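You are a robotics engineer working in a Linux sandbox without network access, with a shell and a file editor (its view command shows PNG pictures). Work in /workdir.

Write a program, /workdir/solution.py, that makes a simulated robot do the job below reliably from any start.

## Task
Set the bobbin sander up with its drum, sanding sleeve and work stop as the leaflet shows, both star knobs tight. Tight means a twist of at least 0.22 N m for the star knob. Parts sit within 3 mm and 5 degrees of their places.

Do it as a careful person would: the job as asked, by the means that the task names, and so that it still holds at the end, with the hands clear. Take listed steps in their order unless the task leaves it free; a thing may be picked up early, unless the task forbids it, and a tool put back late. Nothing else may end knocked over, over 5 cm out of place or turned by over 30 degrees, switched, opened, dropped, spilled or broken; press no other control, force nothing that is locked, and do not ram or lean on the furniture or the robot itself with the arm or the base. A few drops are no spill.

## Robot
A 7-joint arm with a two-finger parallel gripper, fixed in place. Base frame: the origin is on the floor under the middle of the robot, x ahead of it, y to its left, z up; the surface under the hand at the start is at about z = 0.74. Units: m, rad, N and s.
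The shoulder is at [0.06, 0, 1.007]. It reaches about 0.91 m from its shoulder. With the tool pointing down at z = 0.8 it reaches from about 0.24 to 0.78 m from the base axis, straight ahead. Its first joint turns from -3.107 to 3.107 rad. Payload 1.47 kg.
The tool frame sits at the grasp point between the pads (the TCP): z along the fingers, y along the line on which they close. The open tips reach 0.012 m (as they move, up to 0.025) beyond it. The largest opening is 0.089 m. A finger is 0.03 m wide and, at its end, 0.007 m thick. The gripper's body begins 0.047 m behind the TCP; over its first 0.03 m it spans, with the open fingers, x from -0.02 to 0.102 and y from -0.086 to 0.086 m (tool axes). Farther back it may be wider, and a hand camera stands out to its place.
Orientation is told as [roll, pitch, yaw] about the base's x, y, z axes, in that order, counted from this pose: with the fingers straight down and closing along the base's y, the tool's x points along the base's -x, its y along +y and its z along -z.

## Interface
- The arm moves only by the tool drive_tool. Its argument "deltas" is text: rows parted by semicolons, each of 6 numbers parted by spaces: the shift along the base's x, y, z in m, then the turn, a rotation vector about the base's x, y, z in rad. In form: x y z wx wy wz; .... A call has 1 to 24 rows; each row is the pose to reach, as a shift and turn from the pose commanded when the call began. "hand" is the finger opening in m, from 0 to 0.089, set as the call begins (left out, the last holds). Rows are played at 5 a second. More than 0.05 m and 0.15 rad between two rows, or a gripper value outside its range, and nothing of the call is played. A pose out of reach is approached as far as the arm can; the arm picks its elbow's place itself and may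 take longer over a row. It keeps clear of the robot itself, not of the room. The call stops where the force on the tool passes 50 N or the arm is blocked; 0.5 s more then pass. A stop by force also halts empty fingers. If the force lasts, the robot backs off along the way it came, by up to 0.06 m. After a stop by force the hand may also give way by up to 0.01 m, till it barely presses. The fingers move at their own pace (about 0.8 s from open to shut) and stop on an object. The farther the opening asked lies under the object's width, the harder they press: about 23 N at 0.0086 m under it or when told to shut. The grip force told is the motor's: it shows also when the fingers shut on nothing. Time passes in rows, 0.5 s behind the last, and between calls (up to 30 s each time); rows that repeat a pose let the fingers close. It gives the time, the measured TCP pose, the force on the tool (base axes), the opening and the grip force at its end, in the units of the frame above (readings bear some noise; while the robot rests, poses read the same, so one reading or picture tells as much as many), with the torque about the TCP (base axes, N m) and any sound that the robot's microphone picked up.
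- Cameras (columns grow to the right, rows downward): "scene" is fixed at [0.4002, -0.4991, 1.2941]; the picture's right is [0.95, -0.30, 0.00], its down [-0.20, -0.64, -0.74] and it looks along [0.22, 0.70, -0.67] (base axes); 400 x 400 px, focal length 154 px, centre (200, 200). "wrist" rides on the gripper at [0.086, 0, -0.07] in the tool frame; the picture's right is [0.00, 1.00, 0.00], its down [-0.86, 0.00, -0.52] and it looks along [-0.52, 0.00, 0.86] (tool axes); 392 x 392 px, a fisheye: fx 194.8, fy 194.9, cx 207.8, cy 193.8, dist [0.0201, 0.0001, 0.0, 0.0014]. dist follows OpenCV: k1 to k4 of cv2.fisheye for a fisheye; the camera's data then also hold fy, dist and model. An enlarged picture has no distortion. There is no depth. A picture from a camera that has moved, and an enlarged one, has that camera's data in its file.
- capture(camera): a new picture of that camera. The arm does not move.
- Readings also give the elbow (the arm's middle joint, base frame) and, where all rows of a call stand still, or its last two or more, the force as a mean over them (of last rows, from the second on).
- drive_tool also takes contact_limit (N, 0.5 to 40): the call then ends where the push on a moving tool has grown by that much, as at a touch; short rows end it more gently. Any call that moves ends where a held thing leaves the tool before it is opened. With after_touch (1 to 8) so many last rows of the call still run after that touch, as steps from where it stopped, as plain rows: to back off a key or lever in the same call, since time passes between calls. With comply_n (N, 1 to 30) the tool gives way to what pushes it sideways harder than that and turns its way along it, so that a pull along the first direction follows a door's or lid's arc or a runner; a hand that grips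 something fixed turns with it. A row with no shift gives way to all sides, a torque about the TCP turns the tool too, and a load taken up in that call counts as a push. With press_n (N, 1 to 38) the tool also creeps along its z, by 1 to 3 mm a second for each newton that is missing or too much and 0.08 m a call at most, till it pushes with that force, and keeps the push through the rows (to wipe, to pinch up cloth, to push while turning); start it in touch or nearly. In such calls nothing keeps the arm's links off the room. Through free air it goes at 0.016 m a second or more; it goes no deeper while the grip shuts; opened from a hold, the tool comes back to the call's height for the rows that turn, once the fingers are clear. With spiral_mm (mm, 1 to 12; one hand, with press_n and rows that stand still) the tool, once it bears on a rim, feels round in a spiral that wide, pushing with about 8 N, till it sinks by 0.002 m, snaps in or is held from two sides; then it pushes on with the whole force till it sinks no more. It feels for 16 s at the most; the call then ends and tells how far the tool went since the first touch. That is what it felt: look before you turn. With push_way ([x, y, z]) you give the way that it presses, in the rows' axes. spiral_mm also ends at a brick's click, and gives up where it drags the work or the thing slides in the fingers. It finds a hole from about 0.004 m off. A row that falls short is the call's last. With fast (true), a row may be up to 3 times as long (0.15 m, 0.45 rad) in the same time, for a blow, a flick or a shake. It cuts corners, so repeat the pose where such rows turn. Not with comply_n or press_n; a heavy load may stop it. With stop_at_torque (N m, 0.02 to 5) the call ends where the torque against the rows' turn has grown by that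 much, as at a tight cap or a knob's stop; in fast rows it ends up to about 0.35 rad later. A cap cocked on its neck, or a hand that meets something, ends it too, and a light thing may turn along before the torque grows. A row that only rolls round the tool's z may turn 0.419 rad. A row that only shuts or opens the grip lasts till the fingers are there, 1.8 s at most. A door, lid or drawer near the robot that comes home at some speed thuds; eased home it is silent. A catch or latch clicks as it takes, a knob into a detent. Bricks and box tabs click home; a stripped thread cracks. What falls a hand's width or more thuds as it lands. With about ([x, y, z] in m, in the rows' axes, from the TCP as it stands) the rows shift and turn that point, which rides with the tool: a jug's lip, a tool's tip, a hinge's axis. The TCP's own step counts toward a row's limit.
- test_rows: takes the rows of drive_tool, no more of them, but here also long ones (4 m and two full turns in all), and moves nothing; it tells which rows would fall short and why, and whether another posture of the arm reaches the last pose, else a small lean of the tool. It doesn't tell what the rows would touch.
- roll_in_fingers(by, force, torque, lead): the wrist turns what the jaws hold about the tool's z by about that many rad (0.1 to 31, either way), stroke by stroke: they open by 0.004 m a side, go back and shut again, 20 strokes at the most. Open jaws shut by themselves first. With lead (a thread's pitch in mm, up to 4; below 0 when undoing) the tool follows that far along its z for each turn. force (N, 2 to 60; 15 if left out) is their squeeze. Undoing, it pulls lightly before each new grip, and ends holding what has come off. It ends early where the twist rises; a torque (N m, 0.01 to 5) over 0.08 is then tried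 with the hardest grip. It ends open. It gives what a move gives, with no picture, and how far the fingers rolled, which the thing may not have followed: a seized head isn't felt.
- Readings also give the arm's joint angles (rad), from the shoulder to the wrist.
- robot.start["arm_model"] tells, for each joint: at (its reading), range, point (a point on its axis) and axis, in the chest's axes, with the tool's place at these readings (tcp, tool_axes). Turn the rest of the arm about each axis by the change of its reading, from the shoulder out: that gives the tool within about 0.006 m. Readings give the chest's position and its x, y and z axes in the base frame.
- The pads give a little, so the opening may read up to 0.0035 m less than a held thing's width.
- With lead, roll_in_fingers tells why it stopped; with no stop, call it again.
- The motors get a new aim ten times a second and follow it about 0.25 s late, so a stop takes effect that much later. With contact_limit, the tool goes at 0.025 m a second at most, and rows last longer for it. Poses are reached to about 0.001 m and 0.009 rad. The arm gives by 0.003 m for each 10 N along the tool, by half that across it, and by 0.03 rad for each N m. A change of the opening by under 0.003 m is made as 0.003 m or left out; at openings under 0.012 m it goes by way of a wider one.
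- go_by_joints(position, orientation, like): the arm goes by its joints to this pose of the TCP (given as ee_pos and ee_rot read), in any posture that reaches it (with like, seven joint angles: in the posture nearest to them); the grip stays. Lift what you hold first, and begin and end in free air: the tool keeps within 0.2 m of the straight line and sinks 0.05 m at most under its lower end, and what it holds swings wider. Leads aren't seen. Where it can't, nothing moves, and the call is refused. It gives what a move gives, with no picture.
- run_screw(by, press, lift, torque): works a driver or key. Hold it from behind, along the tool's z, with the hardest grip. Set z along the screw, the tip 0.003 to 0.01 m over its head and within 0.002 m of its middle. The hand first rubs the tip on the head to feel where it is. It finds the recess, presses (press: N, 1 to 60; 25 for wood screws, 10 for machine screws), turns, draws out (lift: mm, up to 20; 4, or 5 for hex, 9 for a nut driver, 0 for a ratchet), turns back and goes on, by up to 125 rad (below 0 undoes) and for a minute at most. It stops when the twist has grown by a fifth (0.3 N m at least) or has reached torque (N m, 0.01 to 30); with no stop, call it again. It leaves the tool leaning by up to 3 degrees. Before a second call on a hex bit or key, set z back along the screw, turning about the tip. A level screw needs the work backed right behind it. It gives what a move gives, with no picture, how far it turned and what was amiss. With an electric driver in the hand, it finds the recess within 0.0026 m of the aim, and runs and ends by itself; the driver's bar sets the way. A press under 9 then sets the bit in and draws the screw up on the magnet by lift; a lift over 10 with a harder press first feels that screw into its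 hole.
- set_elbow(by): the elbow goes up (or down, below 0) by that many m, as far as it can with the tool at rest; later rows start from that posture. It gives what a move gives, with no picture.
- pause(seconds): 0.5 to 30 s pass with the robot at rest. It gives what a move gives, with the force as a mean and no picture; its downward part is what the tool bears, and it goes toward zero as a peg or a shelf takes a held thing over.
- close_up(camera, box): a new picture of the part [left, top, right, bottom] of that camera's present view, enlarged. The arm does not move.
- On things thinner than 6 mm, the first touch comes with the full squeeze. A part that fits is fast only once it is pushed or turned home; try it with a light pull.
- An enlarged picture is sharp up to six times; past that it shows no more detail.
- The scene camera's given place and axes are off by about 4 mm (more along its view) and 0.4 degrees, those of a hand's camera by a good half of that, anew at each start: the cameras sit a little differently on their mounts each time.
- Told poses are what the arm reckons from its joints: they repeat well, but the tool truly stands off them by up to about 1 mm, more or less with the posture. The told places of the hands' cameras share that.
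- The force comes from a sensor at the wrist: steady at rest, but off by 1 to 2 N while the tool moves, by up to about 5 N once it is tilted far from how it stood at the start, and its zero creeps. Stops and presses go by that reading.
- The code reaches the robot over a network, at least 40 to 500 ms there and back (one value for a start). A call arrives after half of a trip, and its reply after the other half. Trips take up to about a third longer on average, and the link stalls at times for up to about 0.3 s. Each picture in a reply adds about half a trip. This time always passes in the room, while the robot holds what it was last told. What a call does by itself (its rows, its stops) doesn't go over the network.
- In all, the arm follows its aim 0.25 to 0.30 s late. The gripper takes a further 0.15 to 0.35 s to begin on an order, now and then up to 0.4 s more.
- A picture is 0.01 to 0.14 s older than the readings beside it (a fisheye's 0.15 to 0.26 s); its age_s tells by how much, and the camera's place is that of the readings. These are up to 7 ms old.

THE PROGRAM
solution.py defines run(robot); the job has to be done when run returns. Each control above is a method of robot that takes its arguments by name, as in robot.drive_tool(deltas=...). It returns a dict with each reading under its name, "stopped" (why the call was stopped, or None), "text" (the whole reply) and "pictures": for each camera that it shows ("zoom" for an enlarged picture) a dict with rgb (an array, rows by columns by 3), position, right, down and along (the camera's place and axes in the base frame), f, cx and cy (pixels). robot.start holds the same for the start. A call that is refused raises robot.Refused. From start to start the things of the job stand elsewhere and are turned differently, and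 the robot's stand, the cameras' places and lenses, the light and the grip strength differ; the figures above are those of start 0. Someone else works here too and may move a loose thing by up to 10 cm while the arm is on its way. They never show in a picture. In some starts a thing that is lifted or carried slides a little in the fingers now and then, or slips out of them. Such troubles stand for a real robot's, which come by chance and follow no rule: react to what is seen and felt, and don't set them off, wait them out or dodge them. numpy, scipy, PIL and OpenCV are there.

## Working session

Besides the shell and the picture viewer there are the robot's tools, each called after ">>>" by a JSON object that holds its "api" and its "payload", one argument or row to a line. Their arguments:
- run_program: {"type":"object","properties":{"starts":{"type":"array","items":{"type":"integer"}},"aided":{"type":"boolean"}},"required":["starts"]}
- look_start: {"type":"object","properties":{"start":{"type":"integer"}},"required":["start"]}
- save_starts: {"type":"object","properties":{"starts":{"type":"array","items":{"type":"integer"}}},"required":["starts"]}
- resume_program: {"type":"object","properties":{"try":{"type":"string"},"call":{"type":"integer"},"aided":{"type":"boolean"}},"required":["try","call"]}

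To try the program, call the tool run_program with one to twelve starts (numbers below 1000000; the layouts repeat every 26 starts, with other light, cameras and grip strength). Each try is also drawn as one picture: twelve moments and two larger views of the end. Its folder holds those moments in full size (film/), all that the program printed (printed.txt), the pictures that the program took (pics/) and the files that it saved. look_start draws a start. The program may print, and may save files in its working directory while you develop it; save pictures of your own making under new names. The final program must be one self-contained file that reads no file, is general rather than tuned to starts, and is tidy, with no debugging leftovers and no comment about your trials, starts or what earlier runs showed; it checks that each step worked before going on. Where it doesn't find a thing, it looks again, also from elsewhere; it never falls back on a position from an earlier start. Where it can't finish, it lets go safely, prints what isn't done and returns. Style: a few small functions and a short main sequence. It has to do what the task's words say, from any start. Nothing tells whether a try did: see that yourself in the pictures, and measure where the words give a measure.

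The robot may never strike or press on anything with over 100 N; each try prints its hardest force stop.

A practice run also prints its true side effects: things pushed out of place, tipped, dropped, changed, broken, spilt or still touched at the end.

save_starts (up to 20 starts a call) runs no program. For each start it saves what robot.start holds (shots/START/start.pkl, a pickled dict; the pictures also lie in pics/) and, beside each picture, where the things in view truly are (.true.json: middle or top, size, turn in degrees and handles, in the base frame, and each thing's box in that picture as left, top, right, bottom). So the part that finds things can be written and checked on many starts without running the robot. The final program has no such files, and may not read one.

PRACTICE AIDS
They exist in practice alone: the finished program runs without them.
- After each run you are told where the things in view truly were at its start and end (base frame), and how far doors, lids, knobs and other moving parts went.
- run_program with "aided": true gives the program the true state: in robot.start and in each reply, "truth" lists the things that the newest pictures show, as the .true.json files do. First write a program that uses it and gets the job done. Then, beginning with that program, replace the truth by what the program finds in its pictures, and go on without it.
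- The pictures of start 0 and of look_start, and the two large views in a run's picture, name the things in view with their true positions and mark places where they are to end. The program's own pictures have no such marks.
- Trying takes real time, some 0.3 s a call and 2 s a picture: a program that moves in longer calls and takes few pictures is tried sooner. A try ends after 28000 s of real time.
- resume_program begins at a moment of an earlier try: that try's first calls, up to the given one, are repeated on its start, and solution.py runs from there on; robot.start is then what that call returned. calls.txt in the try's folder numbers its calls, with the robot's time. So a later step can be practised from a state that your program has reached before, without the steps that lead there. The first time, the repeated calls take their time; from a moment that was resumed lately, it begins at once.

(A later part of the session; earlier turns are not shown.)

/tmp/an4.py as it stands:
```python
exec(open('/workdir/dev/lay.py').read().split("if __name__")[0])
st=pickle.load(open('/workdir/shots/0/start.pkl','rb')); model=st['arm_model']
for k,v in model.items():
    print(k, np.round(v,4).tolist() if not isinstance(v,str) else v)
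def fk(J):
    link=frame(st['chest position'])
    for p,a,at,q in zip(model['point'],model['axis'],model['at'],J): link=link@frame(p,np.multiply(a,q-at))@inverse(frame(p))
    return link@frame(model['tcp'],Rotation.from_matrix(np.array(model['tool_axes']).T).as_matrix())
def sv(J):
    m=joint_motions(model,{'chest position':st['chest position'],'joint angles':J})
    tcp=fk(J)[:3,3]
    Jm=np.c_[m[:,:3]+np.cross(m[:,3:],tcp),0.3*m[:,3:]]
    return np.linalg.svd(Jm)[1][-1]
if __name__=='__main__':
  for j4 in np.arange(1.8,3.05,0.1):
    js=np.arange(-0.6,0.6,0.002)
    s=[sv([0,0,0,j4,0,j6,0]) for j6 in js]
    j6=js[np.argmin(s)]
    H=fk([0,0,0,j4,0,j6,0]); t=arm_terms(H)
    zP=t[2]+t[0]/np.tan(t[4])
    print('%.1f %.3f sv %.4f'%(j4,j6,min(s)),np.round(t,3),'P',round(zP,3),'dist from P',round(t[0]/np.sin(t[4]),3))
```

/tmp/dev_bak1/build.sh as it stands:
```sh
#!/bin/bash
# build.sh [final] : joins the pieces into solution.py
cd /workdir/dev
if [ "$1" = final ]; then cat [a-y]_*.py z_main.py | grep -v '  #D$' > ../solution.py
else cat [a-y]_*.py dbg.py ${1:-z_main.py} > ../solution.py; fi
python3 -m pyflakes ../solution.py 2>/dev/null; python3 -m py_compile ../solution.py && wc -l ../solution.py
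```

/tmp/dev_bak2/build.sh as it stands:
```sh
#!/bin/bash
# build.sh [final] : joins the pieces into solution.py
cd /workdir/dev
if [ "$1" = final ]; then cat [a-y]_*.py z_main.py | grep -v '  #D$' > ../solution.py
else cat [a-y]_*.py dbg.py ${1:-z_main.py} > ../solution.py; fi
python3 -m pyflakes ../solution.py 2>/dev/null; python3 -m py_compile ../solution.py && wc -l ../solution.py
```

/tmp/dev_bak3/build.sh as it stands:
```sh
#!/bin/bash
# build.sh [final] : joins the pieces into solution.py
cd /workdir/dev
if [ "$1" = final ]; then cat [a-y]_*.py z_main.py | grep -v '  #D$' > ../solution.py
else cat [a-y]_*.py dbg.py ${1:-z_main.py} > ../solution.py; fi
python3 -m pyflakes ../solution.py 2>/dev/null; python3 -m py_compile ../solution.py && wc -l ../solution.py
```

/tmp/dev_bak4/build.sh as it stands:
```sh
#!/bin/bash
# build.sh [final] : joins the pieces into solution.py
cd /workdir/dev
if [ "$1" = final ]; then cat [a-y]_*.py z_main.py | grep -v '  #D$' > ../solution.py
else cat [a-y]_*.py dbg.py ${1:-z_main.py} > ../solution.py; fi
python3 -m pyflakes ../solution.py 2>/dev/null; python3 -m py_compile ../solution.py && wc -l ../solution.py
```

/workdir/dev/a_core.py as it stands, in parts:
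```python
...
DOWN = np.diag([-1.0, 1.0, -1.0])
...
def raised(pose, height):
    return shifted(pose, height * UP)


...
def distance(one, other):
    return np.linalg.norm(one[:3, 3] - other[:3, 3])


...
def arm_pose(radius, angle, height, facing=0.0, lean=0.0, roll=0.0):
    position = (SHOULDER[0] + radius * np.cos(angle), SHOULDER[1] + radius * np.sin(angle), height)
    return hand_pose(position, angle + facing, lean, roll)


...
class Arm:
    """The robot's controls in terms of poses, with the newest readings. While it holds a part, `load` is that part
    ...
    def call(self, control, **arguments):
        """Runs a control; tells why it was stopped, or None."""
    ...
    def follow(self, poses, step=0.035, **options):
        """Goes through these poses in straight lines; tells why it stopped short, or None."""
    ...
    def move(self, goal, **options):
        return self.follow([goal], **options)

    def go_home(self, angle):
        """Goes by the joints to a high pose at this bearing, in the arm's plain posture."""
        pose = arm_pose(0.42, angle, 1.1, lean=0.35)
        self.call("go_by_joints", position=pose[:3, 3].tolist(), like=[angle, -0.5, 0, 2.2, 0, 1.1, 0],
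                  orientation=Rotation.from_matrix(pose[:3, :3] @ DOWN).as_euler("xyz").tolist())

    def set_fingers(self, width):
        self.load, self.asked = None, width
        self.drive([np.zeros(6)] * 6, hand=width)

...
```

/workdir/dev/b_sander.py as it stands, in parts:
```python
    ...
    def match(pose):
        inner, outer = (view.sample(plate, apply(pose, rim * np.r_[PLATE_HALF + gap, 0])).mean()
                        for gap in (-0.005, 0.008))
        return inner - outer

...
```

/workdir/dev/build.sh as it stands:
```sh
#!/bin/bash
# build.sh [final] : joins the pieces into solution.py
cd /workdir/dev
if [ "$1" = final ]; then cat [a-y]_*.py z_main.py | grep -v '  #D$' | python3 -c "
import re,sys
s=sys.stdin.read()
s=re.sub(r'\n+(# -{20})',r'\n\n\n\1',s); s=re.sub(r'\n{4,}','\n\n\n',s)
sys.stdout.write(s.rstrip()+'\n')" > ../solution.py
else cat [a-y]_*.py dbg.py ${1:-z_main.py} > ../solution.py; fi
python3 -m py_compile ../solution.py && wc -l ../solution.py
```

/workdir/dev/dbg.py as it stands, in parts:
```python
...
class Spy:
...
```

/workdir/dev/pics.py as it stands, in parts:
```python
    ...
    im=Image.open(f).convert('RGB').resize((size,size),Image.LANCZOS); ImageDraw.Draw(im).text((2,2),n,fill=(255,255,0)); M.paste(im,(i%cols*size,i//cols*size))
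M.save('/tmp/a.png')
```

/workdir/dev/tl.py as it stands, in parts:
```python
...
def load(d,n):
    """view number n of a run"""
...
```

```bash
cd /workdir && cut -c1-260 runs/038_start1039/log.txt | head -70
```

```text
S [ 0.6056 -0.0408  0.766 ] -0.028180062993637324 errors [-0.   0.9 -1.4 -0.5  0.8  0.6 -0.1  0.9  3.4 -2.2  1.1 -2.2 -6. ] board [0.5408 0.2313]
[ 0.5738 -0.6761  0.7929  0.4854  0.6999  0.0063] [ 0.5076 -0.3591  0.7929]
[ 0.5727 -0.6459  0.7929  0.463   0.6999  0.0063] [ 0.5173 -0.3447  0.7929]
[ 0.5716 -0.6157  0.7929  0.4405  0.6999  0.0063] [ 0.5266 -0.3301  0.7929]
[ 0.5704 -0.5855  0.7929  0.4181  0.7     0.0063] [ 0.5354 -0.3152  0.7929]
[ 0.5693 -0.5552  0.7929  0.3956  0.7     0.0063] [ 0.5438 -0.3001  0.7929]
[ 0.5682 -0.525   0.7929  0.3732  0.7     0.0063] [ 0.5516 -0.2848  0.7929]
[ 0.567  -0.4948  0.7929  0.3508  0.7     0.0063] [ 0.559  -0.2693  0.7929]
[ 0.5659 -0.4646  0.7929  0.3283  0.7001  0.0063] [ 0.5659 -0.2535  0.7929]
[ 0.5648 -0.4344  0.8188  0.3059  0.7001  0.0062] [ 0.5723 -0.2377  0.8188]
[ 0.5636 -0.4041  0.8189  0.2834  0.7001  0.0062] [ 0.5782 -0.2216  0.8189]
[ 0.5625 -0.3739  0.8189  0.261   0.7001  0.0062] [ 0.5836 -0.2055  0.8189]
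[ 0.5614 -0.3437  0.8189  0.2385  0.7002  0.0062] [ 0.5885 -0.1892  0.8189]
[ 0.5602 -0.3135  0.8189  0.2161  0.7002  0.0062] [ 0.5929 -0.1728  0.8189]
[ 0.5591 -0.2833  0.8802  0.1937  0.7002  0.0062] [ 0.5968 -0.1563  0.8802]
[ 0.558  -0.253   0.8802  0.1712  0.7002  0.0062] [ 0.6002 -0.1397  0.8802]
[ 0.5568 -0.2228  0.918   0.1488  0.7003  0.0062] [ 0.6031 -0.1231  0.918 ]
[ 0.5557 -0.1926  0.9318  0.1263  0.7003  0.0062] [ 0.6054 -0.1064  0.9318]
[ 0.5546 -0.1624  0.9318  0.1039  0.7003  0.0062] [ 0.6073 -0.0897  0.9318]
[ 0.5534 -0.1322  0.9318  0.0814  0.7003  0.0062] [ 0.6086 -0.0729  0.9318]
[ 0.5523 -0.1019  0.9318  0.059   0.7004  0.0062] [ 0.6094 -0.0562  0.9318]
[ 0.5512 -0.0717  0.9318  0.0366  0.7004  0.0062] [ 0.6098 -0.0395  0.9318]
[ 0.55   -0.0415  0.9318  0.0141  0.7004  0.0062] [ 0.6096 -0.0228  0.9318]
[ 0.5489 -0.0113  0.9318 -0.0083  0.7004  0.0062] [ 0.6089 -0.0062  0.9318]
[ 0.5478  0.0189  0.9318 -0.0308  0.7004  0.0062] [0.6077 0.0104 0.9318]
[ 0.5466  0.0492  0.9318 -0.0532  0.7005  0.0062] [0.606  0.0269 0.9318]
[ 0.5455  0.0794  0.9177 -0.0757  0.7005  0.0062] [0.6038 0.0433 0.9177]
[ 0.5444  0.1096  0.8796 -0.0981  0.7005  0.0062] [0.6011 0.0595 0.8796]
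[ 0.5444  0.1096  0.8558 -0.0981  0.7005  0.0062] [0.6011 0.0595 0.8558]
  #1 drive {'contact_limit': 10, 'n': 20} t=879.3 p=[0.6081, -0.0887, 0.9326] r=[0.007, 0.702, 3.082] F=[0.3, -0.6, 0.1] T=[0.08, 0.13, 0.06] w=0.0381 g=27.7 J=[-0.4, 0.1, 0.3, 2.4, 0.6, -0.0, -0.7] 
  #2 drive {'contact_limit': 10, 'n': 1} t=880.8 p=[0.6084, -0.0722, 0.9321] r=[0.005, 0.702, 3.089] F=[0.3, -0.5, 0.2] T=[0.06, 0.14, 0.05] w=0.0381 g=27.7 J=[-0.3, 0.1, 0.3, 2.4, 0.6, -0.0, -0.6] 
  #3 drive {'contact_limit': 10, 'n': 1} t=882.1 p=[0.609, -0.0566, 0.932] r=[0.005, 0.7, 3.107] F=[-0.2, -1.2, -0.1] T=[0.11, 0.09, 0.1] w=0.0381 g=28.0 J=[-0.3, 0.1, 0.2, 2.4, 0.5, -0.0, -0.5] 
  #4 pause {'seconds': 0.5} t=883.2 p=[0.6092, -0.0564, 0.9323] r=[0.005, 0.702, 3.106] F=[0.0, -1.0, 0.2] T=[0.09, 0.12, 0.08] w=0.0381 g=27.1 J=[-0.3, 0.1, 0.2, 2.4, 0.5, -0.0, -0.5] mean force: [0.06, -0.88, 0.1]
  #5 pause {'seconds': 0.5} t=884.4 p=[0.6092, -0.0563, 0.9323] r=[0.005, 0.702, 3.106] F=[0.0, -0.9, 0.2] T=[0.09, 0.12, 0.08] w=0.0381 g=27.7 J=[-0.3, 0.1, 0.2, 2.4, 0.5, -0.0, -0.5] mean force: [0.06, -0.9, 0.19]
  #6 capture
  #7 pause {'seconds': 0.5} t=885.7 p=[0.6092, -0.0563, 0.9323] r=[0.005, 0.702, 3.106] F=[0.1, -0.8, 0.3] T=[0.08, 0.13, 0.07] w=0.0381 g=27.7 J=[-0.3, 0.1, 0.2, 2.4, 0.5, -0.0, -0.5] mean force: [0.04, -0.94, 0.19]
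  #8 capture
    NOTE drum washer [0.605, -0.04, 0.849] tilt 0
    NOTE throat ring [0.604, -0.04, 0.762] tilt 0
    NOTE rubber drum [0.605, -0.041, 0.801] tilt 0
    NOTE sanding sleeve [0.605, -0.041, 0.801] tilt 0
    NOTE drum washer [0.605, -0.04, 0.753] tilt 0
    NOTE work stop [0.614, -0.057, 0.907] tilt 2
    NOTE star knob [0.605, -0.04, 0.865] tilt 0
    NOTE drum washer [0.605, -0.04, 0.849] tilt 0
    NOTE throat ring [0.604, -0.04, 0.762] tilt 0
    NOTE sanding sleeve [0.605, -0.041, 0.801] tilt 0
    NOTE work stop [0.614, -0.057, 0.907] tilt 2
    NOTE star knob [0.605, -0.04, 0.865] tilt 0
  #9 drive {'contact_limit': 10, 'n': 1} t=888.1 p=[0.6102, -0.0372, 0.9316] r=[0.011, 0.702, 3.117] F=[0.0, 3.2, 0.4] T=[-0.23, 0.11, -0.2] w=0.0381 g=28.2 J=[-0.2, 0.0, 0.1, 2.4, 0.2, -0.0, -0.2] 
  #10 pause {'seconds': 0.5} t=889.2 p=[0.6068, -0.0459, 0.9298] r=[0.016, 0.698, 3.103] F=[-1.5, -2.5, -2.4] T=[0.1, -0.14, 0.11] w=0.0381 g=28.1 J=[-0.2, 0.0, 0.1, 2.5, 0.2, -0.1, -0.2] mean force: [-0.27, -0.27, 0.39]
  #11 pause {'seconds': 0.5} t=890.3 p=[0.6036, -0.066, 0.9272] r=[0.008, 0.693, 3.059] F=[-4.4, -23.5, -3.8] T=[1.6, -0.36, 1.32] w=0.0381 g=27.9 J=[-0.2, 0.0, 0.1, 2.5, 0.2, -0.1, -0.2] mean force: [-0.1, -0.65, 0.28]
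  #12 pause {'seconds': 0.5} t=891.4 p=[0.5975, -0.0404, 0.9209] r=[0.014, 0.689, 3.089] F=[-3.2, -3.1, -0.2] T=[0.3, -0.03, 0.26] w=0.0374 g=28.0 J=[-0.1, 0.0, 0.0, 2.5, 0.1, -0.1, -0.1] mean force: [-0.03, 0.76, 0.98]
  #13 pause {'seconds': 0.5} t=892.6 p=[0.6209, -0.0304, 0.9431] r=[-0.003, 0.717, 3.135] F=[9.3, 2.6, 6.5] T=[0.06, 1.19, 0.08] w=0.0374 g=28.0 J=[-0.3, 0.1, 0.3, 2.4, 0.4, -0.0, -0.4] mean force: [0.34, -1.62, -0.29]
  #14 pause {'seconds': 0.5} t=893.7 p=[0.5947, -0.0725, 0.9185] r=[0.014, 0.686, 3.035] F=[-5.1, -24.8, -8.6] T=[1.47, -0.54, 1.26] w=0.0381 g=28.0 J=[-0.1, 0.0, -0.0, 2.5, 0.1, -0.1, -0.1] mean force: [-1.57, -1.77, -0.89]
  #15 pause {'seconds': 0.5} t=894.8 p=[0.622, 0.0053, 0.9445] r=[-0.002, 0.714, -3.091] F=[7.6, 28.8, 8.4] T=[-1.7, 1.13, -1.45] w=0.0374 g=28.4 J=[-0.2, 0.0, 0.3, 2.4, 0.3, -0.0, -0.3] mean force: [0.14, -0.25, 0.37]
  #16 capture
  #17 pause {'seconds': 0.5} t=896.1 p=[0.6149, 0.0235, 0.939] r=[0.019, 0.701, -3.059] F=[2.1, 36.8, 3.8] T=[-2.53, 0.41, -2.05] w=0.0381 g=28.0 J=[-0.1, 0.0, 0.2, 2.4, 0.1, -0.0, -0.2] mean force: [0.11, 0.52, 0.22]
  #18 pause {'seconds': 0.5} t=897.3 p=[0.599, -0.104, 0.9257] r=[0.004, 0.7, 2.99] F=[-5.4, -38.6, -3.2] T=[2.61, -0.33, 2.19] w=0.0381 g=27.7 J=[-0.2, 0.1, 0.1, 2.5, 0.3, -0.1, -0.3] mean force: [0.07, -2.26, 0.37]
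  #19 pause {'seconds': 0.5} t=898.4 p=[0.6167, 0.0221, 0.9401] r=[0.017, 0.703, -3.061] F=[1.6, 35.2, 6.0] T=[-2.37, 0.45, -1.94] w=0.0381 g=27.7 J=[-0.1, 0.0, 0.2, 2.4, 0.2, -0.0, -0.2] mean force: [-1.03, 0.28, 0.4]
  #20 pause {'seconds': 0.5} t=899.5 p=[0.6013, -0.0994, 0.9275] r=[0.003, 0.703, 3.0] F=[-6.4, -38.2, -5.6] T=[2.5, -0.71, 2.19] w=0.0381 g=27.9 J=[-0.2, 0.1, 0.1, 2.4, 0.3, -0.1, -0.3] mean force: [-0.58, -2.98, -0.27]
  #21 pause {'seconds': 0.5} t=900.6 p=[0.6115, 0.0183, 0.9353] r=[0.018, 0.7, -3.077] F=[0.4, 34.0, 4.3] T=[-2.27, 0.37, -1.83] w=0.0381 g=27.7 J=[-0.1, 0.0, 0.1, 2.4, 0.1, -0.0, -0.1] mean force: [-0.7, 0.68, 0.31]
  #22 pause {'seconds': 0.5} t=901.8 p=[0.6076, -0.0904, 0.933] r=[0.002, 0.709, 3.025] F=[-2.5, -37.3, -0.1] T=[2.69, 0.02, 2.24] w=0.0381 g=27.3 J=[-0.3, 0.1, 0.2, 2.4, 0.3, -0.1, -0.3] mean force: [-0.69, -3.05, 0.14]
  #23 capture
    NOTE throat ring [0.604, -0.04, 0.762] tilt 0
    NOTE sanding sleeve [0.605, -0.041, 0.801] tilt 0
    NOTE work stop [0.601, -0.05, 0.895] tilt 1
    NOTE throat ring [0.604, -0.04, 0.762] tilt 0
    NOTE sanding sleeve [0.605, -0.041, 0.801] tilt 0
  #24 drive {'contact_limit': 10, 'n': 2} t=906.0 p=[0.6067, 0.0177, 0.926] r=[0.007, 0.698, -3.098] F=[-1.2, 14.2, -8.4] T=[-0.68, -0.54, -0.52] w=0.0377 g=28.0 J=[-0.0, 0.0, 0.1, 2.5, -0.1, -0.1, 0.1] stops so far: 1 stopped in row 2: the arm was blocked; th
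```

```bash
cd /workdir && python3 - <<'EOF'
import pickle
st=pickle.load(open('/workdir/shots/0/start.pkl','rb')); m=st['arm_model']
for k in m: print(k,m[k])
EOF
sed -i '3,4d' /tmp/an4.py; python3 /tmp/an4.py
```

```text
at [-1.61949, -0.80093, 0.77999, 1.98182, 0.53983, 1.76191, 2.23786]
range [[-3.05433, 3.05433], [-2.02458, 2.05949], [-3.05433, 3.05433], [-0.05236, 3.15905], [-3.05433, 3.05433], [-1.65806, 3.10669], [-3.05433, 3.05433]]
point [[0.06, 0.0, 0.0], [0.06, 0.0, 0.0], [0.0702, 0.2101, 0.2039], [0.1059, 0.1824, 0.2307], [0.3376, -0.0471, 0.361], [0.3376, -0.0471, 0.361], [0.3846, -0.1068, 0.264]]
axis [[0.0, 0.0, 1.0], [0.9988, -0.0487, 0.0], [0.035, 0.7172, 0.696], [0.7339, 0.4543, -0.505], [0.6079, -0.771, 0.1899], [0.7853, 0.6191, -0.0003], [-0.0003, -0.0001, -1.0]]
slides [False, False, False, False, False, False, False]
tcp [0.3845, -0.1068, 0.1142]
tool_axes [[-1.0, -0.0005, 0.0003], [-0.0005, 1.0, -0.0001], [-0.0003, -0.0001, -1.0]]
1.8 -0.184 sv 0.0001 [ 0.654  0.     1.362 -0.003  1.526 -0.003] P 1.392 dist from P 0.654
1.9 -0.180 sv 0.0000 [ 0.657  0.     1.301 -0.001  1.422 -0.001] P 1.4 dist from P 0.664
2.0 -0.176 sv 0.0001 [ 0.654  0.     1.24  -0.001  1.318 -0.   ] P 1.409 dist from P 0.676
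2.1 -0.170 sv 0.0000 [ 0.645  0.     1.178 -0.001  1.212 -0.   ] P 1.421 dist from P 0.689
2.2 -0.164 sv 0.0001 [ 0.63   0.     1.118 -0.001  1.106 -0.   ] P 1.434 dist from P 0.705
2.3 -0.158 sv 0.0000 [ 0.608  0.     1.06  -0.001  1.    -0.   ] P 1.451 dist from P 0.723
2.4 -0.152 sv 0.0001 [ 0.581  0.     1.004 -0.     0.894 -0.   ] P 1.471 dist from P 0.745
2.5 -0.142 sv 0.0001 [ 0.548  0.     0.951 -0.     0.784 -0.   ] P 1.5 dist from P 0.776
2.6 -0.134 sv 0.0001 [ 0.509  0.     0.901 -0.     0.676 -0.   ] P 1.537 dist from P 0.814
2.7 -0.122 sv 0.0001 [ 0.465  0.     0.855 -0.001  0.564 -0.   ] P 1.591 dist from P 0.87
2.8 -0.106 sv 0.0000 [ 0.416  0.     0.814 -0.001  0.448 -0.   ] P 1.679 dist from P 0.96
2.9 -0.086 sv 0.0001 [ 0.361  0.     0.777 -0.001  0.328 -0.   ] P 1.839 dist from P 1.122
3.0 -0.060 sv 0.0001 [ 0.301  0.001  0.745 -0.001  0.202  0.   ] P 2.22 dist from P 1.505
```

```bash
cd /workdir && cat > dev/ex10.py <<'EOF'
def run(robot):
    rng=np.random.default_rng(int(abs(robot.start['ee_pos'][0]*1e4+robot.start['ee_pos'][1]*1e7)))
    robot = Spy(robot); arm=Arm(robot)
    curve=np.array([[0.63,1.118,1.106],[0.608,1.06,1.0],[0.581,1.004,0.894],[0.548,0.951,0.784],[0.509,0.901,0.676],[0.465,0.855,0.564]])[::-1]
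    out=open('osc.txt','w')
    b=-1.2
    arm.go_home(b)
    arm.set_fingers(0.038)
    while arm.reading['t']<520:
        r=rng.uniform(0.48,0.6); z=np.interp(r,curve[:,0],curve[:,1])+rng.uniform(-0.07,0.05); lean=np.interp(r,curve[:,0],curve[:,2])+rng.uniform(-0.3,0.2)
        facing=rng.choice([0,0,rng.uniform(-0.2,0.2)])
        if z<0.86: continue
        pose=arm_pose(r,b,z,facing,lean)
        try:
            arm.call("go_by_joints", position=pose[:3, 3].tolist(), like=[b, 0, 0, 2.5, 0, -0.1, 0],
                  orientation=Rotation.from_matrix(pose[:3, :3] @ DOWN).as_euler("xyz").tolist())
            s=arm.follow([arm_pose(r,b+0.02,z,facing,lean),pose])
            ds=[]
            for k in range(3):
                arm.call('pause',seconds=0.8)
                ds.append(round(1000*distance(arm.pose,pose),1))
            print(round(r,3),round(z,3),round(lean,3),round(facing,3),ds,np.round(arm.reading['joint angles'],2).tolist(),s,file=out,flush=True)
        except Trouble as e:
            print('#',e,file=out,flush=True)
EOF
dev/build.sh ex10.py
```

```text
1552 ../solution.py
```

>>> {"api": "run_program", "payload": {
  "starts": [0,1,2,3,4,1039],
  "aided": true
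}}

```text
start 0: the program ran to its end; ended at 526 s after 397 calls; force stops 0; side effects: none; picture: runs/039_start0/film.png
truly, at the start (base frame, m): drum washer middle [0.473, 0.403, 0.765], turned -76.0 degrees; throat ring middle [0.578, 0.384, 0.766], turned -76.0 degrees; rubber drum middle [0.727, -0.179, 0.785], turned 9.0 degrees; sanding sleeve middle [0.584, -0.315, 0.785], turned -165.0 degrees; drum washer middle [0.495, 0.317, 0.765], turned -76.0 degrees; work stop middle [0.4, -0.166, 0.751], turned -55.0 degrees; star knob middle [0.384, -0.321, 0.753], turned -101.0 degrees; star knob middle [0.514, -0.067, 0.753], turned 74.0 degrees
truly, at the end (base frame, m): drum washer middle [0.473, 0.403, 0.765], turned -76.0 degrees; throat ring middle [0.578, 0.384, 0.766], turned -76.0 degrees; rubber drum middle [0.727, -0.179, 0.785], turned 9.0 degrees; sanding sleeve middle [0.584, -0.315, 0.785], turned -165.0 degrees; drum washer middle [0.495, 0.317, 0.765], turned -76.0 degrees; work stop middle [0.4, -0.166, 0.751], turned -55.0 degrees; star knob middle [0.384, -0.321, 0.753], turned -101.0 degrees; star knob middle [0.514, -0.067, 0.753], turned 74.0 degrees

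start 1: the program ran to its end; ended at 526 s after 352 calls; force stops 0; side effects: none; picture: runs/039_start1/film.png
truly, at the start (base frame, m): drum washer middle [0.192, 0.592, 0.765], turned -35.0 degrees; throat ring middle [0.284, 0.647, 0.766], turned -35.0 degrees; rubber drum middle [0.709, 0.283, 0.785], turned -36.0 degrees; sanding sleeve middle [0.769, 0.203, 0.785], turned 159.0 degrees; drum washer middle [0.265, 0.542, 0.765], turned -35.0 degrees; work stop middle [0.766, 0.398, 0.751], turned -126.0 degrees; star knob middle [0.659, 0.096, 0.753], turned 6.0 degrees; star knob middle [0.634, 0.173, 0.753], turned 115.0 degrees; parts board middle [0.259, 0.612, 0.753], turned -35.0 degrees
truly, at the end (base frame, m): drum washer middle [0.192, 0.592, 0.765], turned -35.0 degrees; throat ring middle [0.284, 0.647, 0.766], turned -35.0 degrees; rubber drum middle [0.709, 0.283, 0.785], turned -36.0 degrees; sanding sleeve middle [0.769, 0.203, 0.785], turned 159.0 degrees; drum washer middle [0.265, 0.542, 0.765], turned -35.0 degrees; work stop middle [0.766, 0.398, 0.751], turned -126.0 degrees; star knob middle [0.659, 0.096, 0.753], turned 6.0 degrees; star knob middle [0.634, 0.173, 0.753], turned 115.0 degrees

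start 2: the program ran to its end; ended at 521 s after 347 calls; force stops 0; side effects: none; picture: runs/039_start2/film.png
truly, at the start (base frame, m): drum washer middle [0.482, 0.308, 0.765], turned -84.0 degrees; throat ring middle [0.583, 0.273, 0.766], turned -84.0 degrees; rubber drum middle [0.492, -0.353, 0.785], turned -114.0 degrees; sanding sleeve middle [0.58, -0.323, 0.785], turned 146.0 degrees; drum washer middle [0.49, 0.22, 0.765], turned -84.0 degrees; work stop middle [0.558, -0.21, 0.751], turned -61.0 degrees; star knob middle [0.698, -0.247, 0.753], turned 90.0 degrees; star knob middle [0.4, -0.198, 0.753], turned 94.0 degrees; parts board middle [0.54, 0.269, 0.753], turned -84.0 degrees
truly, at the end (base frame, m): drum washer middle [0.482, 0.308, 0.765], turned -84.0 degrees; throat ring middle [0.583, 0.273, 0.766], turned -84.0 degrees; rubber drum middle [0.492, -0.353, 0.785], turned -114.0 degrees; sanding sleeve middle [0.58, -0.323, 0.785], turned 146.0 degrees; drum washer middle [0.49, 0.22, 0.765], turned -84.0 degrees; work stop middle [0.558, -0.21, 0.751], turned -61.0 degrees; star knob middle [0.698, -0.247, 0.753], turned 90.0 degrees; star knob middle [0.4, -0.198, 0.753], turned 94.0 degrees

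start 3: the program ran to its end; ended at 523 s after 387 calls; force stops 0; side effects: none; picture: runs/039_start3/film.png
truly, at the start (base frame, m): drum washer middle [0.416, 0.299, 0.765], turned -72.0 degrees; throat ring middle [0.522, 0.287, 0.766], turned -72.0 degrees; rubber drum middle [0.76, -0.233, 0.785], turned -102.0 degrees; sanding sleeve middle [0.351, -0.28, 0.785], turned -73.0 degrees; drum washer middle [0.442, 0.216, 0.765], turned -72.0 degrees; work stop middle [0.604, -0.212, 0.751], turned 120.0 degrees; star knob middle [0.606, -0.333, 0.753], turned 123.0 degrees; star knob middle [0.495, -0.307, 0.753], turned -20.0 degrees; parts board middle [0.481, 0.274, 0.753], turned -72.0 degrees
truly, at the end (base frame, m): drum washer middle [0.416, 0.299, 0.765], turned -72.0 degrees; throat ring middle [0.522, 0.287, 0.766], turned -72.0 degrees; rubber drum middle [0.76, -0.233, 0.785], turned -102.0 degrees; sanding sleeve middle [0.351, -0.28, 0.785], turned -73.0 degrees; work stop middle [0.604, -0.212, 0.751], turned 120.0 degrees; star knob middle [0.606, -0.333, 0.753], turned 123.0 degrees; star knob middle [0.495, -0.307, 0.753], turned -20.0 degrees

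start 4: the program ran to its end; ended at 522 s after 402 calls; force stops 0; side effects: none; picture: runs/039_start4/film.png
truly, at the start (base frame, m): drum washer middle [0.55, 0.322, 0.765], turned -114.0 degrees; throat ring middle [0.62, 0.242, 0.766], turned -114.0 degrees; rubber drum middle [0.492, -0.248, 0.785], turned -89.0 degrees; sanding sleeve middle [0.373, -0.453, 0.785], turned -53.0 degrees; drum washer middle [0.514, 0.242, 0.765], turned -114.0 degrees; work stop middle [0.661, -0.258, 0.751], turned 13.0 degrees; star knob middle [0.343, -0.3, 0.753], turned 113.0 degrees; star knob middle [0.594, -0.502, 0.753], turned -176.0 degrees
truly, at the end (base frame, m): drum washer middle [0.55, 0.322, 0.765], turned -114.0 degrees; throat ring middle [0.62, 0.242, 0.766], turned -114.0 degrees; rubber drum middle [0.492, -0.248, 0.785], turned -89.0 degrees; sanding sleeve middle [0.373, -0.453, 0.785], turned -53.0 degrees; drum washer middle [0.514, 0.242, 0.765], turned -114.0 degrees; work stop middle [0.661, -0.258, 0.751], turned 13.0 degrees; star knob middle [0.343, -0.3, 0.753], turned 113.0 degrees; star knob middle [0.594, -0.502, 0.753], turned -176.0 degrees

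start 1039: the program ran to its end; ended at 521 s after 372 calls; force stops 0; side effects: none; picture: runs/039_start1039/film.png
truly, at the start (base frame, m): drum washer middle [0.507, 0.294, 0.765], turned -112.0 degrees; throat ring middle [0.58, 0.216, 0.766], turned -112.0 degrees; rubber drum middle [0.715, -0.315, 0.785], turned 29.0 degrees; sanding sleeve middle [0.428, -0.193, 0.785], turned -113.0 degrees; drum washer middle [0.474, 0.212, 0.765], turned -112.0 degrees; work stop middle [0.512, -0.359, 0.751], turned -102.0 degrees; star knob middle [0.352, -0.408, 0.753], turned 15.0 degrees
truly, at the end (base frame, m): drum washer middle [0.507, 0.294, 0.765], turned -112.0 degrees; throat ring middle [0.58, 0.216, 0.766], turned -112.0 degrees; rubber drum middle [0.715, -0.315, 0.785], turned 29.0 degrees; sanding sleeve middle [0.428, -0.193, 0.785], turned -113.0 degrees; drum washer middle [0.474, 0.212, 0.765], turned -112.0 degrees; work stop middle [0.512, -0.359, 0.751], turned -102.0 degrees; star knob middle [0.352, -0.408, 0.753], turned 15.0 degrees; star knob middle [0.74, -0.433, 0.753], turned 49.0 degrees
```

```bash
cd /workdir && cat runs/039_*/osc.txt | wc -l; cat > /tmp/an5.py <<'EOF'
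import glob,re,numpy as np
rows=[]
for f in glob.glob('/workdir/runs/039_*/osc.txt'):
    for l in open(f):
        if l[0]=='#': print(l); continue
        l=l.replace('np.float64(','').replace(')','')
        m=re.match(r'(\S+) (\S+) (\S+) (\S+) \[(.*?)\] \[(.*?)\] (.*)',l)
        rows.append((*map(float,m.groups()[:4]),eval(m[5]),eval(m[6]),m[7],f.split('/')[3]))
rows.sort(key=lambda r:-max(r[4]))
for r in rows[:50]: print(r)
print(len(rows))
import matplotlib; matplotlib.use('Agg'); import matplotlib.pyplot as plt
J=np.array([r[5] for r in rows]); d=np.array([max(r[4]) for r in rows])
plt.figure(figsize=(9,6)); plt.scatter(J[:,1],J[:,5],c=np.log10(d+0.1),cmap='jet'); plt.colorbar(); plt.xlabel('J2'); plt.ylabel('J6'); plt.savefig('/tmp/a.png')
EOF
python3 /tmp/an5.py 2>&1 | cut -c1-200
```

```text
449
(0.544, 0.91, 0.832, 0.0, (2.0, 2.0, 2.0), (-1.21, 0.13, 0.02, 2.55, 0.04, -0.37, -0.03), 'None', '039_start3')
(0.586, 1.016, 0.902, 0.0, (2.0, 1.9, 1.9), (-1.16, 0.0, -0.04, 2.37, -0.01, -0.13, 0.01), 'None', '039_start0')
(0.567, 1.029, 1.008, 0.0, (2.0, 2.0, 2.0), (-1.14, -0.06, -0.06, 2.49, 0.02, -0.29, -0.02), 'None', '039_start1')
(0.548, 0.914, 0.619, 0.062, (1.9, 1.9, 1.9), (-1.46, 0.08, 0.28, 2.41, 0.22, 0.04, -0.27), 'None', '039_start2')
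(0.588, 1.027, 0.872, 0.0, (1.8, 1.8, 1.8), (-1.14, -0.03, -0.05, 2.34, 0.03, -0.04, -0.04), 'None', '039_start1039')
(0.583, 1.037, 0.747, 0.0, (1.7, 1.7, 1.7), (-1.08, -0.06, -0.12, 2.25, -0.03, 0.2, 0.02), 'None', '039_start2')
(0.518, 0.899, 0.618, 0.0, (1.7, 1.7, 1.7), (-1.16, 0.02, -0.04, 2.53, 0.04, -0.03, -0.04), 'None', '039_start1')
(0.527, 0.925, 0.562, 0.0, (1.6, 1.6, 1.6), (-1.49, -0.02, 0.29, 2.44, 0.03, 0.16, -0.02), 'None', '039_start1')
(0.572, 0.934, 0.814, 0.0, (1.6, 1.6, 1.6), (-1.18, 0.12, -0.03, 2.44, -0.05, -0.24, 0.04), 'None', '039_start4')
(0.544, 0.987, 0.759, 0.0, (1.5, 1.5, 1.5), (-1.09, -0.1, -0.13, 2.46, -0.12, 0.02, 0.1), 'None', '039_start2')
(0.563, 0.909, 0.953, 0.0, (1.5, 1.5, 1.5), (-1.17, 0.23, -0.03, 2.52, 0.01, -0.56, -0.01), 'None', '039_start3')
(0.539, 0.871, 0.492, 0.0, (1.5, 1.5, 1.5), (-1.16, 0.15, -0.04, 2.38, 0.02, 0.12, -0.02), 'None', '039_start3')
(0.496, 0.864, 0.755, 0.0, (1.5, 1.5, 1.5), (-1.17, 0.13, -0.02, 2.69, 0.03, -0.43, -0.02), 'None', '039_start3')
(0.523, 0.901, 0.596, 0.0, (1.5, 1.5, 1.5), (-1.15, 0.03, -0.05, 2.51, -0.02, 0.0, 0.02), 'None', '039_start3')
(0.505, 0.928, 0.393, 0.0, (1.5, 1.5, 1.5), (-1.18, -0.05, -0.02, 2.37, 0.01, 0.44, -0.01), 'None', '039_start3')
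(0.571, 0.939, 0.861, 0.0, (1.5, 1.5, 1.5), (-1.2, 0.12, -0.0, 2.46, -0.0, -0.3, 0.0), 'None', '039_start1039')
(0.567, 1.007, 0.94, 0.0, (1.5, 1.5, 1.5), (-0.96, -0.04, -0.24, 2.47, 0.01, -0.24, -0.02), 'None', '039_start1')
(0.593, 1.02, 0.708, 0.0, (1.5, 1.5, 1.5), (-0.85, 0.0, -0.35, 2.2, 0.02, 0.23, -0.02), 'None', '039_start1')
(0.596, 1.038, 1.017, 0.009, (1.5, 1.4, 1.5), (-1.2, 0.01, -0.02, 2.38, -0.11, -0.27, 0.09), 'None', '039_start4')
(0.501, 0.87, 0.506, -0.181, (1.4, 1.3, 1.4), (-0.81, 0.05, -0.43, 2.5, -0.46, 0.12, 0.6), 'None', '039_start3')
(0.497, 0.932, 0.4, 0.0, (1.4, 1.4, 1.4), (-1.17, -0.09, -0.03, 2.4, -0.01, 0.44, 0.02), 'None', '039_start3')
(0.521, 0.957, 0.608, 0.0, (1.4, 1.4, 1.4), (-1.11, -0.11, -0.1, 2.47, -0.0, 0.18, -0.0), 'None', '039_start3')
(0.53, 0.932, 0.772, 0.0, (1.4, 1.4, 1.4), (-1.09, -0.0, -0.1, 2.57, 0.04, -0.19, -0.02), 'None', '039_start3')
(0.59, 0.971, 0.828, 0.0, (1.4, 1.4, 1.4), (-1.18, 0.09, -0.04, 2.36, -0.12, -0.13, 0.1), 'None', '039_start3')
(0.565, 0.998, 1.02, 0.0, (1.4, 1.4, 1.4), (-1.1, 0.01, -0.11, 2.52, -0.04, -0.41, 0.03), 'None', '039_start0')
(0.584, 1.004, 1.042, 0.0, (1.4, 1.4, 1.4), (-1.14, 0.06, -0.07, 2.46, -0.03, -0.42, 0.02), 'None', '039_start0')
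(0.588, 1.0, 0.768, 0.0, (1.4, 1.3, 1.3), (-1.18, 0.01, -0.03, 2.31, -0.05, 0.05, 0.05), 'None', '039_start1039')
(0.569, 1.008, 0.884, -0.025, (1.4, 1.4, 1.4), (-1.68, -0.04, 0.4, 2.41, -0.46, -0.12, 0.43), 'None', '039_start1')
(0.557, 0.963, 0.641, -0.002, (1.4, 1.4, 1.4), (-0.92, -0.01, -0.28, 2.36, -0.03, 0.15, 0.02), 'None', '039_start4')
(0.481, 0.878, 0.68, 0.086, (1.4, 1.4, 1.4), (-1.4, 0.02, 0.02, 2.66, -0.69, -0.26, 0.45), 'None', '039_start4')
(0.574, 1.038, 0.924, 0.0, (1.3, 1.3, 1.3), (-1.18, -0.08, -0.04, 2.41, -0.12, -0.12, 0.1), 'None', '039_start2')
(0.556, 1.012, 0.647, 0.0, (1.3, 1.3, 1.3), (-1.11, -0.1, -0.09, 2.3, -0.02, 0.29, 0.02), 'None', '039_start2')
(0.522, 0.915, 0.665, -0.022, (1.3, 1.3, 1.3), (-1.07, 0.0, -0.18, 2.53, -0.27, -0.06, 0.26), 'None', '039_start3')
(0.494, 0.918, 0.343, 0.0, (1.3, 1.3, 1.3), (-1.02, -0.06, -0.18, 2.38, -0.02, 0.48, 0.02), 'None', '039_start0')
(0.594, 0.982, 0.991, 0.0, (1.3, 1.3, 1.3), (-1.14, 0.12, -0.07, 2.41, -0.03, -0.38, 0.03), 'None', '039_start1039')
(0.54, 0.917, 0.717, 0.0, (1.2, 1.3, 1.3), (-1.25, 0.05, 0.04, 2.51, -0.07, -0.13, 0.05), 'None', '039_start1039')
(0.596, 0.984, 0.907, 0.0, (1.3, 1.2, 1.3), (-1.19, 0.09, -0.01, 2.37, -0.02, -0.22, 0.01), 'None', '039_start4')
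(0.585, 0.977, 0.655, 0.106, (1.3, 1.3, 1.3), (-1.35, 0.05, 0.16, 2.25, 0.26, 0.19, -0.34), 'None', '039_start4')
(0.503, 0.878, 0.397, 0.0, (1.3, 1.3, 1.3), (-1.14, 0.04, -0.05, 2.43, 0.0, 0.27, 0.0), 'None', '039_start4')
(0.491, 0.868, 0.427, 0.0, (1.2, 1.1, 1.1), (-1.04, 0.03, -0.16, 2.5, 0.03, 0.18, -0.02), 'None', '039_start2')
(0.597, 0.984, 1.099, -0.094, (1.2, 1.2, 1.2), (-1.0, 0.19, -0.09, 2.42, 0.32, -0.57, -0.16), 'None', '039_start3')
(0.56, 0.949, 0.655, 0.0, (1.2, 1.2, 1.2), (-1.18, 0.03, -0.02, 2.38, 0.0, 0.08, -0.0), 'None', '039_start3')
(0.546, 0.881, 0.905, 0.0, (1.2, 1.2, 1.2), (-1.18, 0.26, -0.02, 2.57, 0.02, -0.6, -0.0), 'None', '039_start3')
(0.585, 0.949, 0.713, -0.113, (1.2, 1.2, 1.2), (-0.78, 0.12, -0.46, 2.3, -0.39, 0.04, 0.48), 'None', '039_start0')
(0.584, 1.007, 0.947, 0.0, (1.2, 1.1, 1.1), (-1.19, 0.02, -0.04, 2.41, -0.1, -0.24, 0.08), 'None', '039_start1039')
(0.59, 1.004, 0.808, 0.0, (1.2, 1.2, 1.2), (-1.33, 0.02, 0.13, 2.31, -0.03, 0.01, 0.02), 'None', '039_start1')
(0.569, 1.011, 0.676, 0.0, (1.1, 1.2, 1.2), (-1.09, -0.06, -0.11, 2.28, -0.02, 0.25, 0.02), 'None', '039_start4')
(0.498, 0.878, 0.702, 0.0, (1.2, 1.2, 1.2), (-1.01, 0.05, -0.22, 2.66, -0.13, -0.28, 0.1), 'None', '039_start4')
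(0.481, 0.902, 0.646, 0.0, (1.2, 1.2, 1.2), (-1.2, -0.09, 0.01, 2.68, 0.08, -0.09, -0.05), 'None', '039_start4')
(0.587, 0.961, 1.084, 0.0, (1.0, 1.1, 1.1), (-1.12, 0.21, -0.09, 2.47, -0.04, -0.62, 0.05), 'None', '039_start2')
449
Traceback (most recent call last):
  File "/tmp/an5.py", line 12, in <module>
    import matplotlib; matplotlib.use('Agg'); import matplotlib.pyplot as plt
    ^^^^^^^^^^^^^^^^^
ModuleNotFoundError: No module named 'matplotlib'
```

```bash
cd /workdir && cat > dev/ex11.py <<'EOF'
def run(robot):
    robot = Spy(robot)
    held='arm_model' not in robot.start or robot.start['grip_width']<0.05
    if 'arm_model' not in robot.start: robot.start=dict(robot.start,arm_model=_pickle.load(open('/workdir/runs/037_start1039/data.pkl','rb'))['model'])
    arm=Arm(robot)
    if held: arm.errors=_pickle.load(open('/workdir/runs/037_start1039/data.pkl','rb'))['errors']
    out=open('osc.txt','w')
    A=np.array([0.5546,-0.1624,0.9318,0.1039,0.7003,0.0062]); B=np.array([0.5466,0.0492,0.9318,-0.0532,0.7005,0.0062])
    if not held:
        arm.go_home(-0.6); arm.set_fingers(0.038)
    else:
        arm.move(raised(arm.pose,0.13),contact_limit=10)
    for off in (-0.6,0.0) if not held else (-0.6,):
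        o=np.array([0,off,0,0,0,0])
        arm.follow([arm_pose(*(A+o+(A-B)*k)) for k in (1.5,1,0.5,0)],contact_limit=10)
        for t in np.linspace(A+o,B+o,8):
            pose=arm_pose(*t)
            s=arm.move(pose,contact_limit=10)
            ds=[]
            for k in range(4):
                arm.call('pause',seconds=0.8)
                ds.append(round(float(1000*distance(arm.pose,pose)),1))
            print(np.round(t,3),ds,np.round(arm.reading['joint angles'],2).tolist(),s,file=out,flush=True)
EOF
dev/build.sh ex11.py
```

```text
1551 ../solution.py
```

>>> {"api": "run_program", "payload": {
  "starts": [1039],
  "aided": true
}}

```text
start 1039: the program ran to its end; ended at 148 s after 84 calls; force stops 0; side effects: none; picture: runs/040_start1039/film.png
truly, at the start (base frame, m): drum washer middle [0.507, 0.294, 0.765], turned -112.0 degrees; throat ring middle [0.58, 0.216, 0.766], turned -112.0 degrees; rubber drum middle [0.715, -0.315, 0.785], turned 29.0 degrees; sanding sleeve middle [0.428, -0.193, 0.785], turned -113.0 degrees; drum washer middle [0.474, 0.212, 0.765], turned -112.0 degrees; work stop middle [0.512, -0.359, 0.751], turned -102.0 degrees; star knob middle [0.352, -0.408, 0.753], turned 15.0 degrees
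truly, at the end (base frame, m): drum washer middle [0.507, 0.294, 0.765], turned -112.0 degrees; throat ring middle [0.58, 0.216, 0.766], turned -112.0 degrees; rubber drum middle [0.715, -0.315, 0.785], turned 29.0 degrees; sanding sleeve middle [0.428, -0.193, 0.785], turned -113.0 degrees; drum washer middle [0.474, 0.212, 0.765], turned -112.0 degrees; work stop middle [0.512, -0.359, 0.751], turned -102.0 degrees; star knob middle [0.352, -0.408, 0.753], turned 15.0 degrees; leaflet middle [0.859, 0.012, 0.873], turned -99.0 degrees; parts board middle [0.541, 0.232, 0.753], turned -112.0 degrees
```

>>> {"api": "resume_program", "payload": {
  "try": "037_start1039",
  "call": 388,
  "aided": true
}}

```text
start 1039: the program ran to its end; ended at 944 s after 42 calls; force stops 0; side effects: sander stop is still touched; picture: runs/041_start1039/film.png
truly, at the start (base frame, m): drum washer middle [0.507, 0.294, 0.765], turned -112.0 degrees; throat ring middle [0.58, 0.216, 0.766], turned -112.0 degrees; rubber drum middle [0.715, -0.315, 0.785], turned 29.0 degrees; sanding sleeve middle [0.428, -0.193, 0.785], turned -113.0 degrees; drum washer middle [0.474, 0.212, 0.765], turned -112.0 degrees; work stop middle [0.512, -0.359, 0.751], turned -102.0 degrees; star knob middle [0.352, -0.408, 0.753], turned 15.0 degrees
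truly, at the end (base frame, m): drum washer middle [0.605, -0.04, 0.849], turned -141.0 degrees; throat ring middle [0.604, -0.04, 0.762], turned -106.0 degrees; sanding sleeve middle [0.605, -0.041, 0.801], turned -78.0 degrees; work stop middle [0.529, -0.288, 0.91], turned -125.0 degrees; star knob middle [0.605, -0.04, 0.865], turned 25.0 degrees; star knob middle [0.5, -0.491, 0.753], turned 10.0 degrees
```

```bash
cd /workdir && tail -n 30 runs/04*/osc.txt
```

```text
==> runs/040_start1039/osc.txt <==
[ 0.555 -0.762  0.932  0.104  0.7    0.006] [0.5, 0.5, 0.5, 0.5] [-0.15, 0.08, -0.5, 2.35, 0.92, 0.02, -0.9] None
[ 0.553 -0.732  0.932  0.081  0.7    0.006] [0.7, 0.7, 0.7, 0.7] [-0.09, 0.07, -0.55, 2.38, 0.78, 0.01, -0.74] None
[ 0.552 -0.702  0.932  0.059  0.7    0.006] [0.5, 0.6, 0.6, 0.6] [-0.07, 0.07, -0.53, 2.39, 0.77, -0.0, -0.72] None
[ 0.551 -0.672  0.932  0.037  0.7    0.006] [0.7, 0.7, 0.7, 0.7] [0.0, 0.06, -0.59, 2.41, 0.64, -0.02, -0.57] None
[ 0.55  -0.641  0.932  0.014  0.7    0.006] [0.6, 0.6, 0.7, 0.6] [0.13, 0.06, -0.7, 2.43, 0.48, -0.05, -0.4] None
[ 0.549 -0.611  0.932 -0.008  0.7    0.006] [0.8, 0.8, 0.8, 0.8] [0.24, 0.06, -0.79, 2.44, 0.37, -0.05, -0.29] None
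[ 0.548 -0.581  0.932 -0.031  0.7    0.006] [1.1, 1.1, 1.1, 1.1] [0.5, 0.07, -1.04, 2.45, 0.22, -0.04, -0.12] None
[ 0.547 -0.551  0.932 -0.053  0.7    0.006] [0.5, 0.4, 0.4, 0.5] [0.59, 0.07, -1.1, 2.46, 0.18, -0.05, -0.07] None
[ 0.555 -0.162  0.932  0.104  0.7    0.006] [0.8, 0.8, 0.8, 0.8] [0.15, 0.07, -0.22, 2.36, 0.84, 0.02, -0.84] None
[ 0.553 -0.132  0.932  0.081  0.7    0.006] [0.7, 0.7, 0.7, 0.7] [0.22, 0.06, -0.26, 2.39, 0.66, -0.0, -0.65] None
[ 0.552 -0.102  0.932  0.059  0.7    0.006] [0.8, 0.8, 0.8, 0.8] [0.25, 0.06, -0.26, 2.4, 0.63, -0.03, -0.6] None
[ 0.551 -0.072  0.932  0.037  0.7    0.006] [0.2, 0.2, 0.2, 0.2] [0.32, 0.05, -0.32, 2.43, 0.48, -0.04, -0.44] None
[ 0.55  -0.041  0.932  0.014  0.7    0.006] [0.3, 0.3, 0.3, 0.3] [0.42, 0.04, -0.42, 2.44, 0.25, -0.04, -0.22] None
[ 0.549 -0.011  0.932 -0.008  0.7    0.006] [0.9, 0.9, 0.9, 0.9] [0.51, 0.04, -0.51, 2.46, 0.08, -0.06, -0.05] None
[ 0.548  0.019  0.932 -0.031  0.7    0.006] [0.3, 0.2, 0.3, 0.3] [0.65, 0.04, -0.65, 2.46, -0.16, -0.06, 0.18] None
[ 0.547  0.049  0.932 -0.053  0.7    0.006] [0.6, 0.6, 0.6, 0.6] [0.76, 0.04, -0.76, 2.45, -0.38, -0.03, 0.4] None

==> runs/041_start1039/osc.txt <==
[ 0.555 -0.762  0.932  0.104  0.7    0.006] [0.8, 0.8, 0.8, 0.8] [-0.61, 0.06, -0.06, 2.37, 0.78, 0.0, -0.78] None
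[ 0.553 -0.732  0.932  0.081  0.7    0.006] [0.4, 0.4, 0.4, 0.4] [-0.56, 0.06, -0.08, 2.4, 0.66, -0.02, -0.65] None
[ 0.552 -0.702  0.932  0.059  0.7    0.006] [0.5, 0.5, 0.5, 0.5] [-0.52, 0.05, -0.1, 2.41, 0.58, -0.02, -0.56] None
[ 0.551 -0.672  0.932  0.037  0.7    0.006] [0.9, 0.9, 0.9, 0.9] [-0.43, 0.05, -0.18, 2.44, 0.37, -0.05, -0.35] None
[ 0.55  -0.641  0.932  0.014  0.7    0.006] [0.9, 0.9, 0.9, 0.9] [-0.36, 0.04, -0.25, 2.45, 0.22, -0.05, -0.21] None
[ 0.549 -0.611  0.932 -0.008  0.7    0.006] [0.6, 0.6, 0.6, 0.6] [-0.24, 0.04, -0.36, 2.46, 0.0, -0.05, 0.02] None
[ 0.548 -0.581  0.932 -0.031  0.7    0.006] [0.5, 0.6, 0.6, 0.6] [-0.12, 0.04, -0.51, 2.45, -0.32, -0.05, 0.32] None
[ 0.547 -0.551  0.932 -0.053  0.7    0.006] [0.6, 0.6, 0.6, 0.6] [-0.07, 0.04, -0.55, 2.45, -0.45, -0.04, 0.45] None
```

```bash
cd /workdir && cat > dev/ex10.py <<'EOF'
def run(robot):
    rng=np.random.default_rng(int(abs(robot.start['ee_pos'][0]*1e4+robot.start['ee_pos'][1]*1e7)))
    robot = Spy(robot); arm=Arm(robot)
    out=open('osc.txt','w')
    b=-0.05
    arm.go_home(b)
    arm.set_fingers(0.038)
    while arm.reading['t']<520:
        r=rng.uniform(0.53,0.565); z=0.932+(r-0.551)*1.3+rng.uniform(-0.005,0.015); lean=0.7+(r-0.551)*2.7+rng.uniform(-0.06,0.1)
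        facing=rng.uniform(-0.06,0.06); roll=rng.uniform(-0.01,0.01)
        pose=arm_pose(r,b,z,facing,lean,roll); first=arm_pose(r,b,z,0,lean)
        try:
            arm.call("go_by_joints", position=first[:3, 3].tolist(), like=[b, 0, 0, 2.5, 0, -0.1, 0],
                  orientation=Rotation.from_matrix(first[:3, :3] @ DOWN).as_euler("xyz").tolist())
            s=arm.move(pose,contact_limit=10)
            ds=[]
            for k in range(3):
                arm.call('pause',seconds=1.0)
                ds.append(round(float(1000*distance(arm.pose,pose)),1))
            print(round(r,3),round(z,3),round(lean,3),round(facing,3),ds,np.round(arm.reading['joint angles'],2).tolist(),s,file=out,flush=True)
            if max(ds)>5: arm.move(arm_pose(0.45,b,1.05,0,0.3))
        except Trouble as e:
            print('#',e,file=out,flush=True)
EOF
dev/build.sh ex10.py
```

```text
1551 ../solution.py
```

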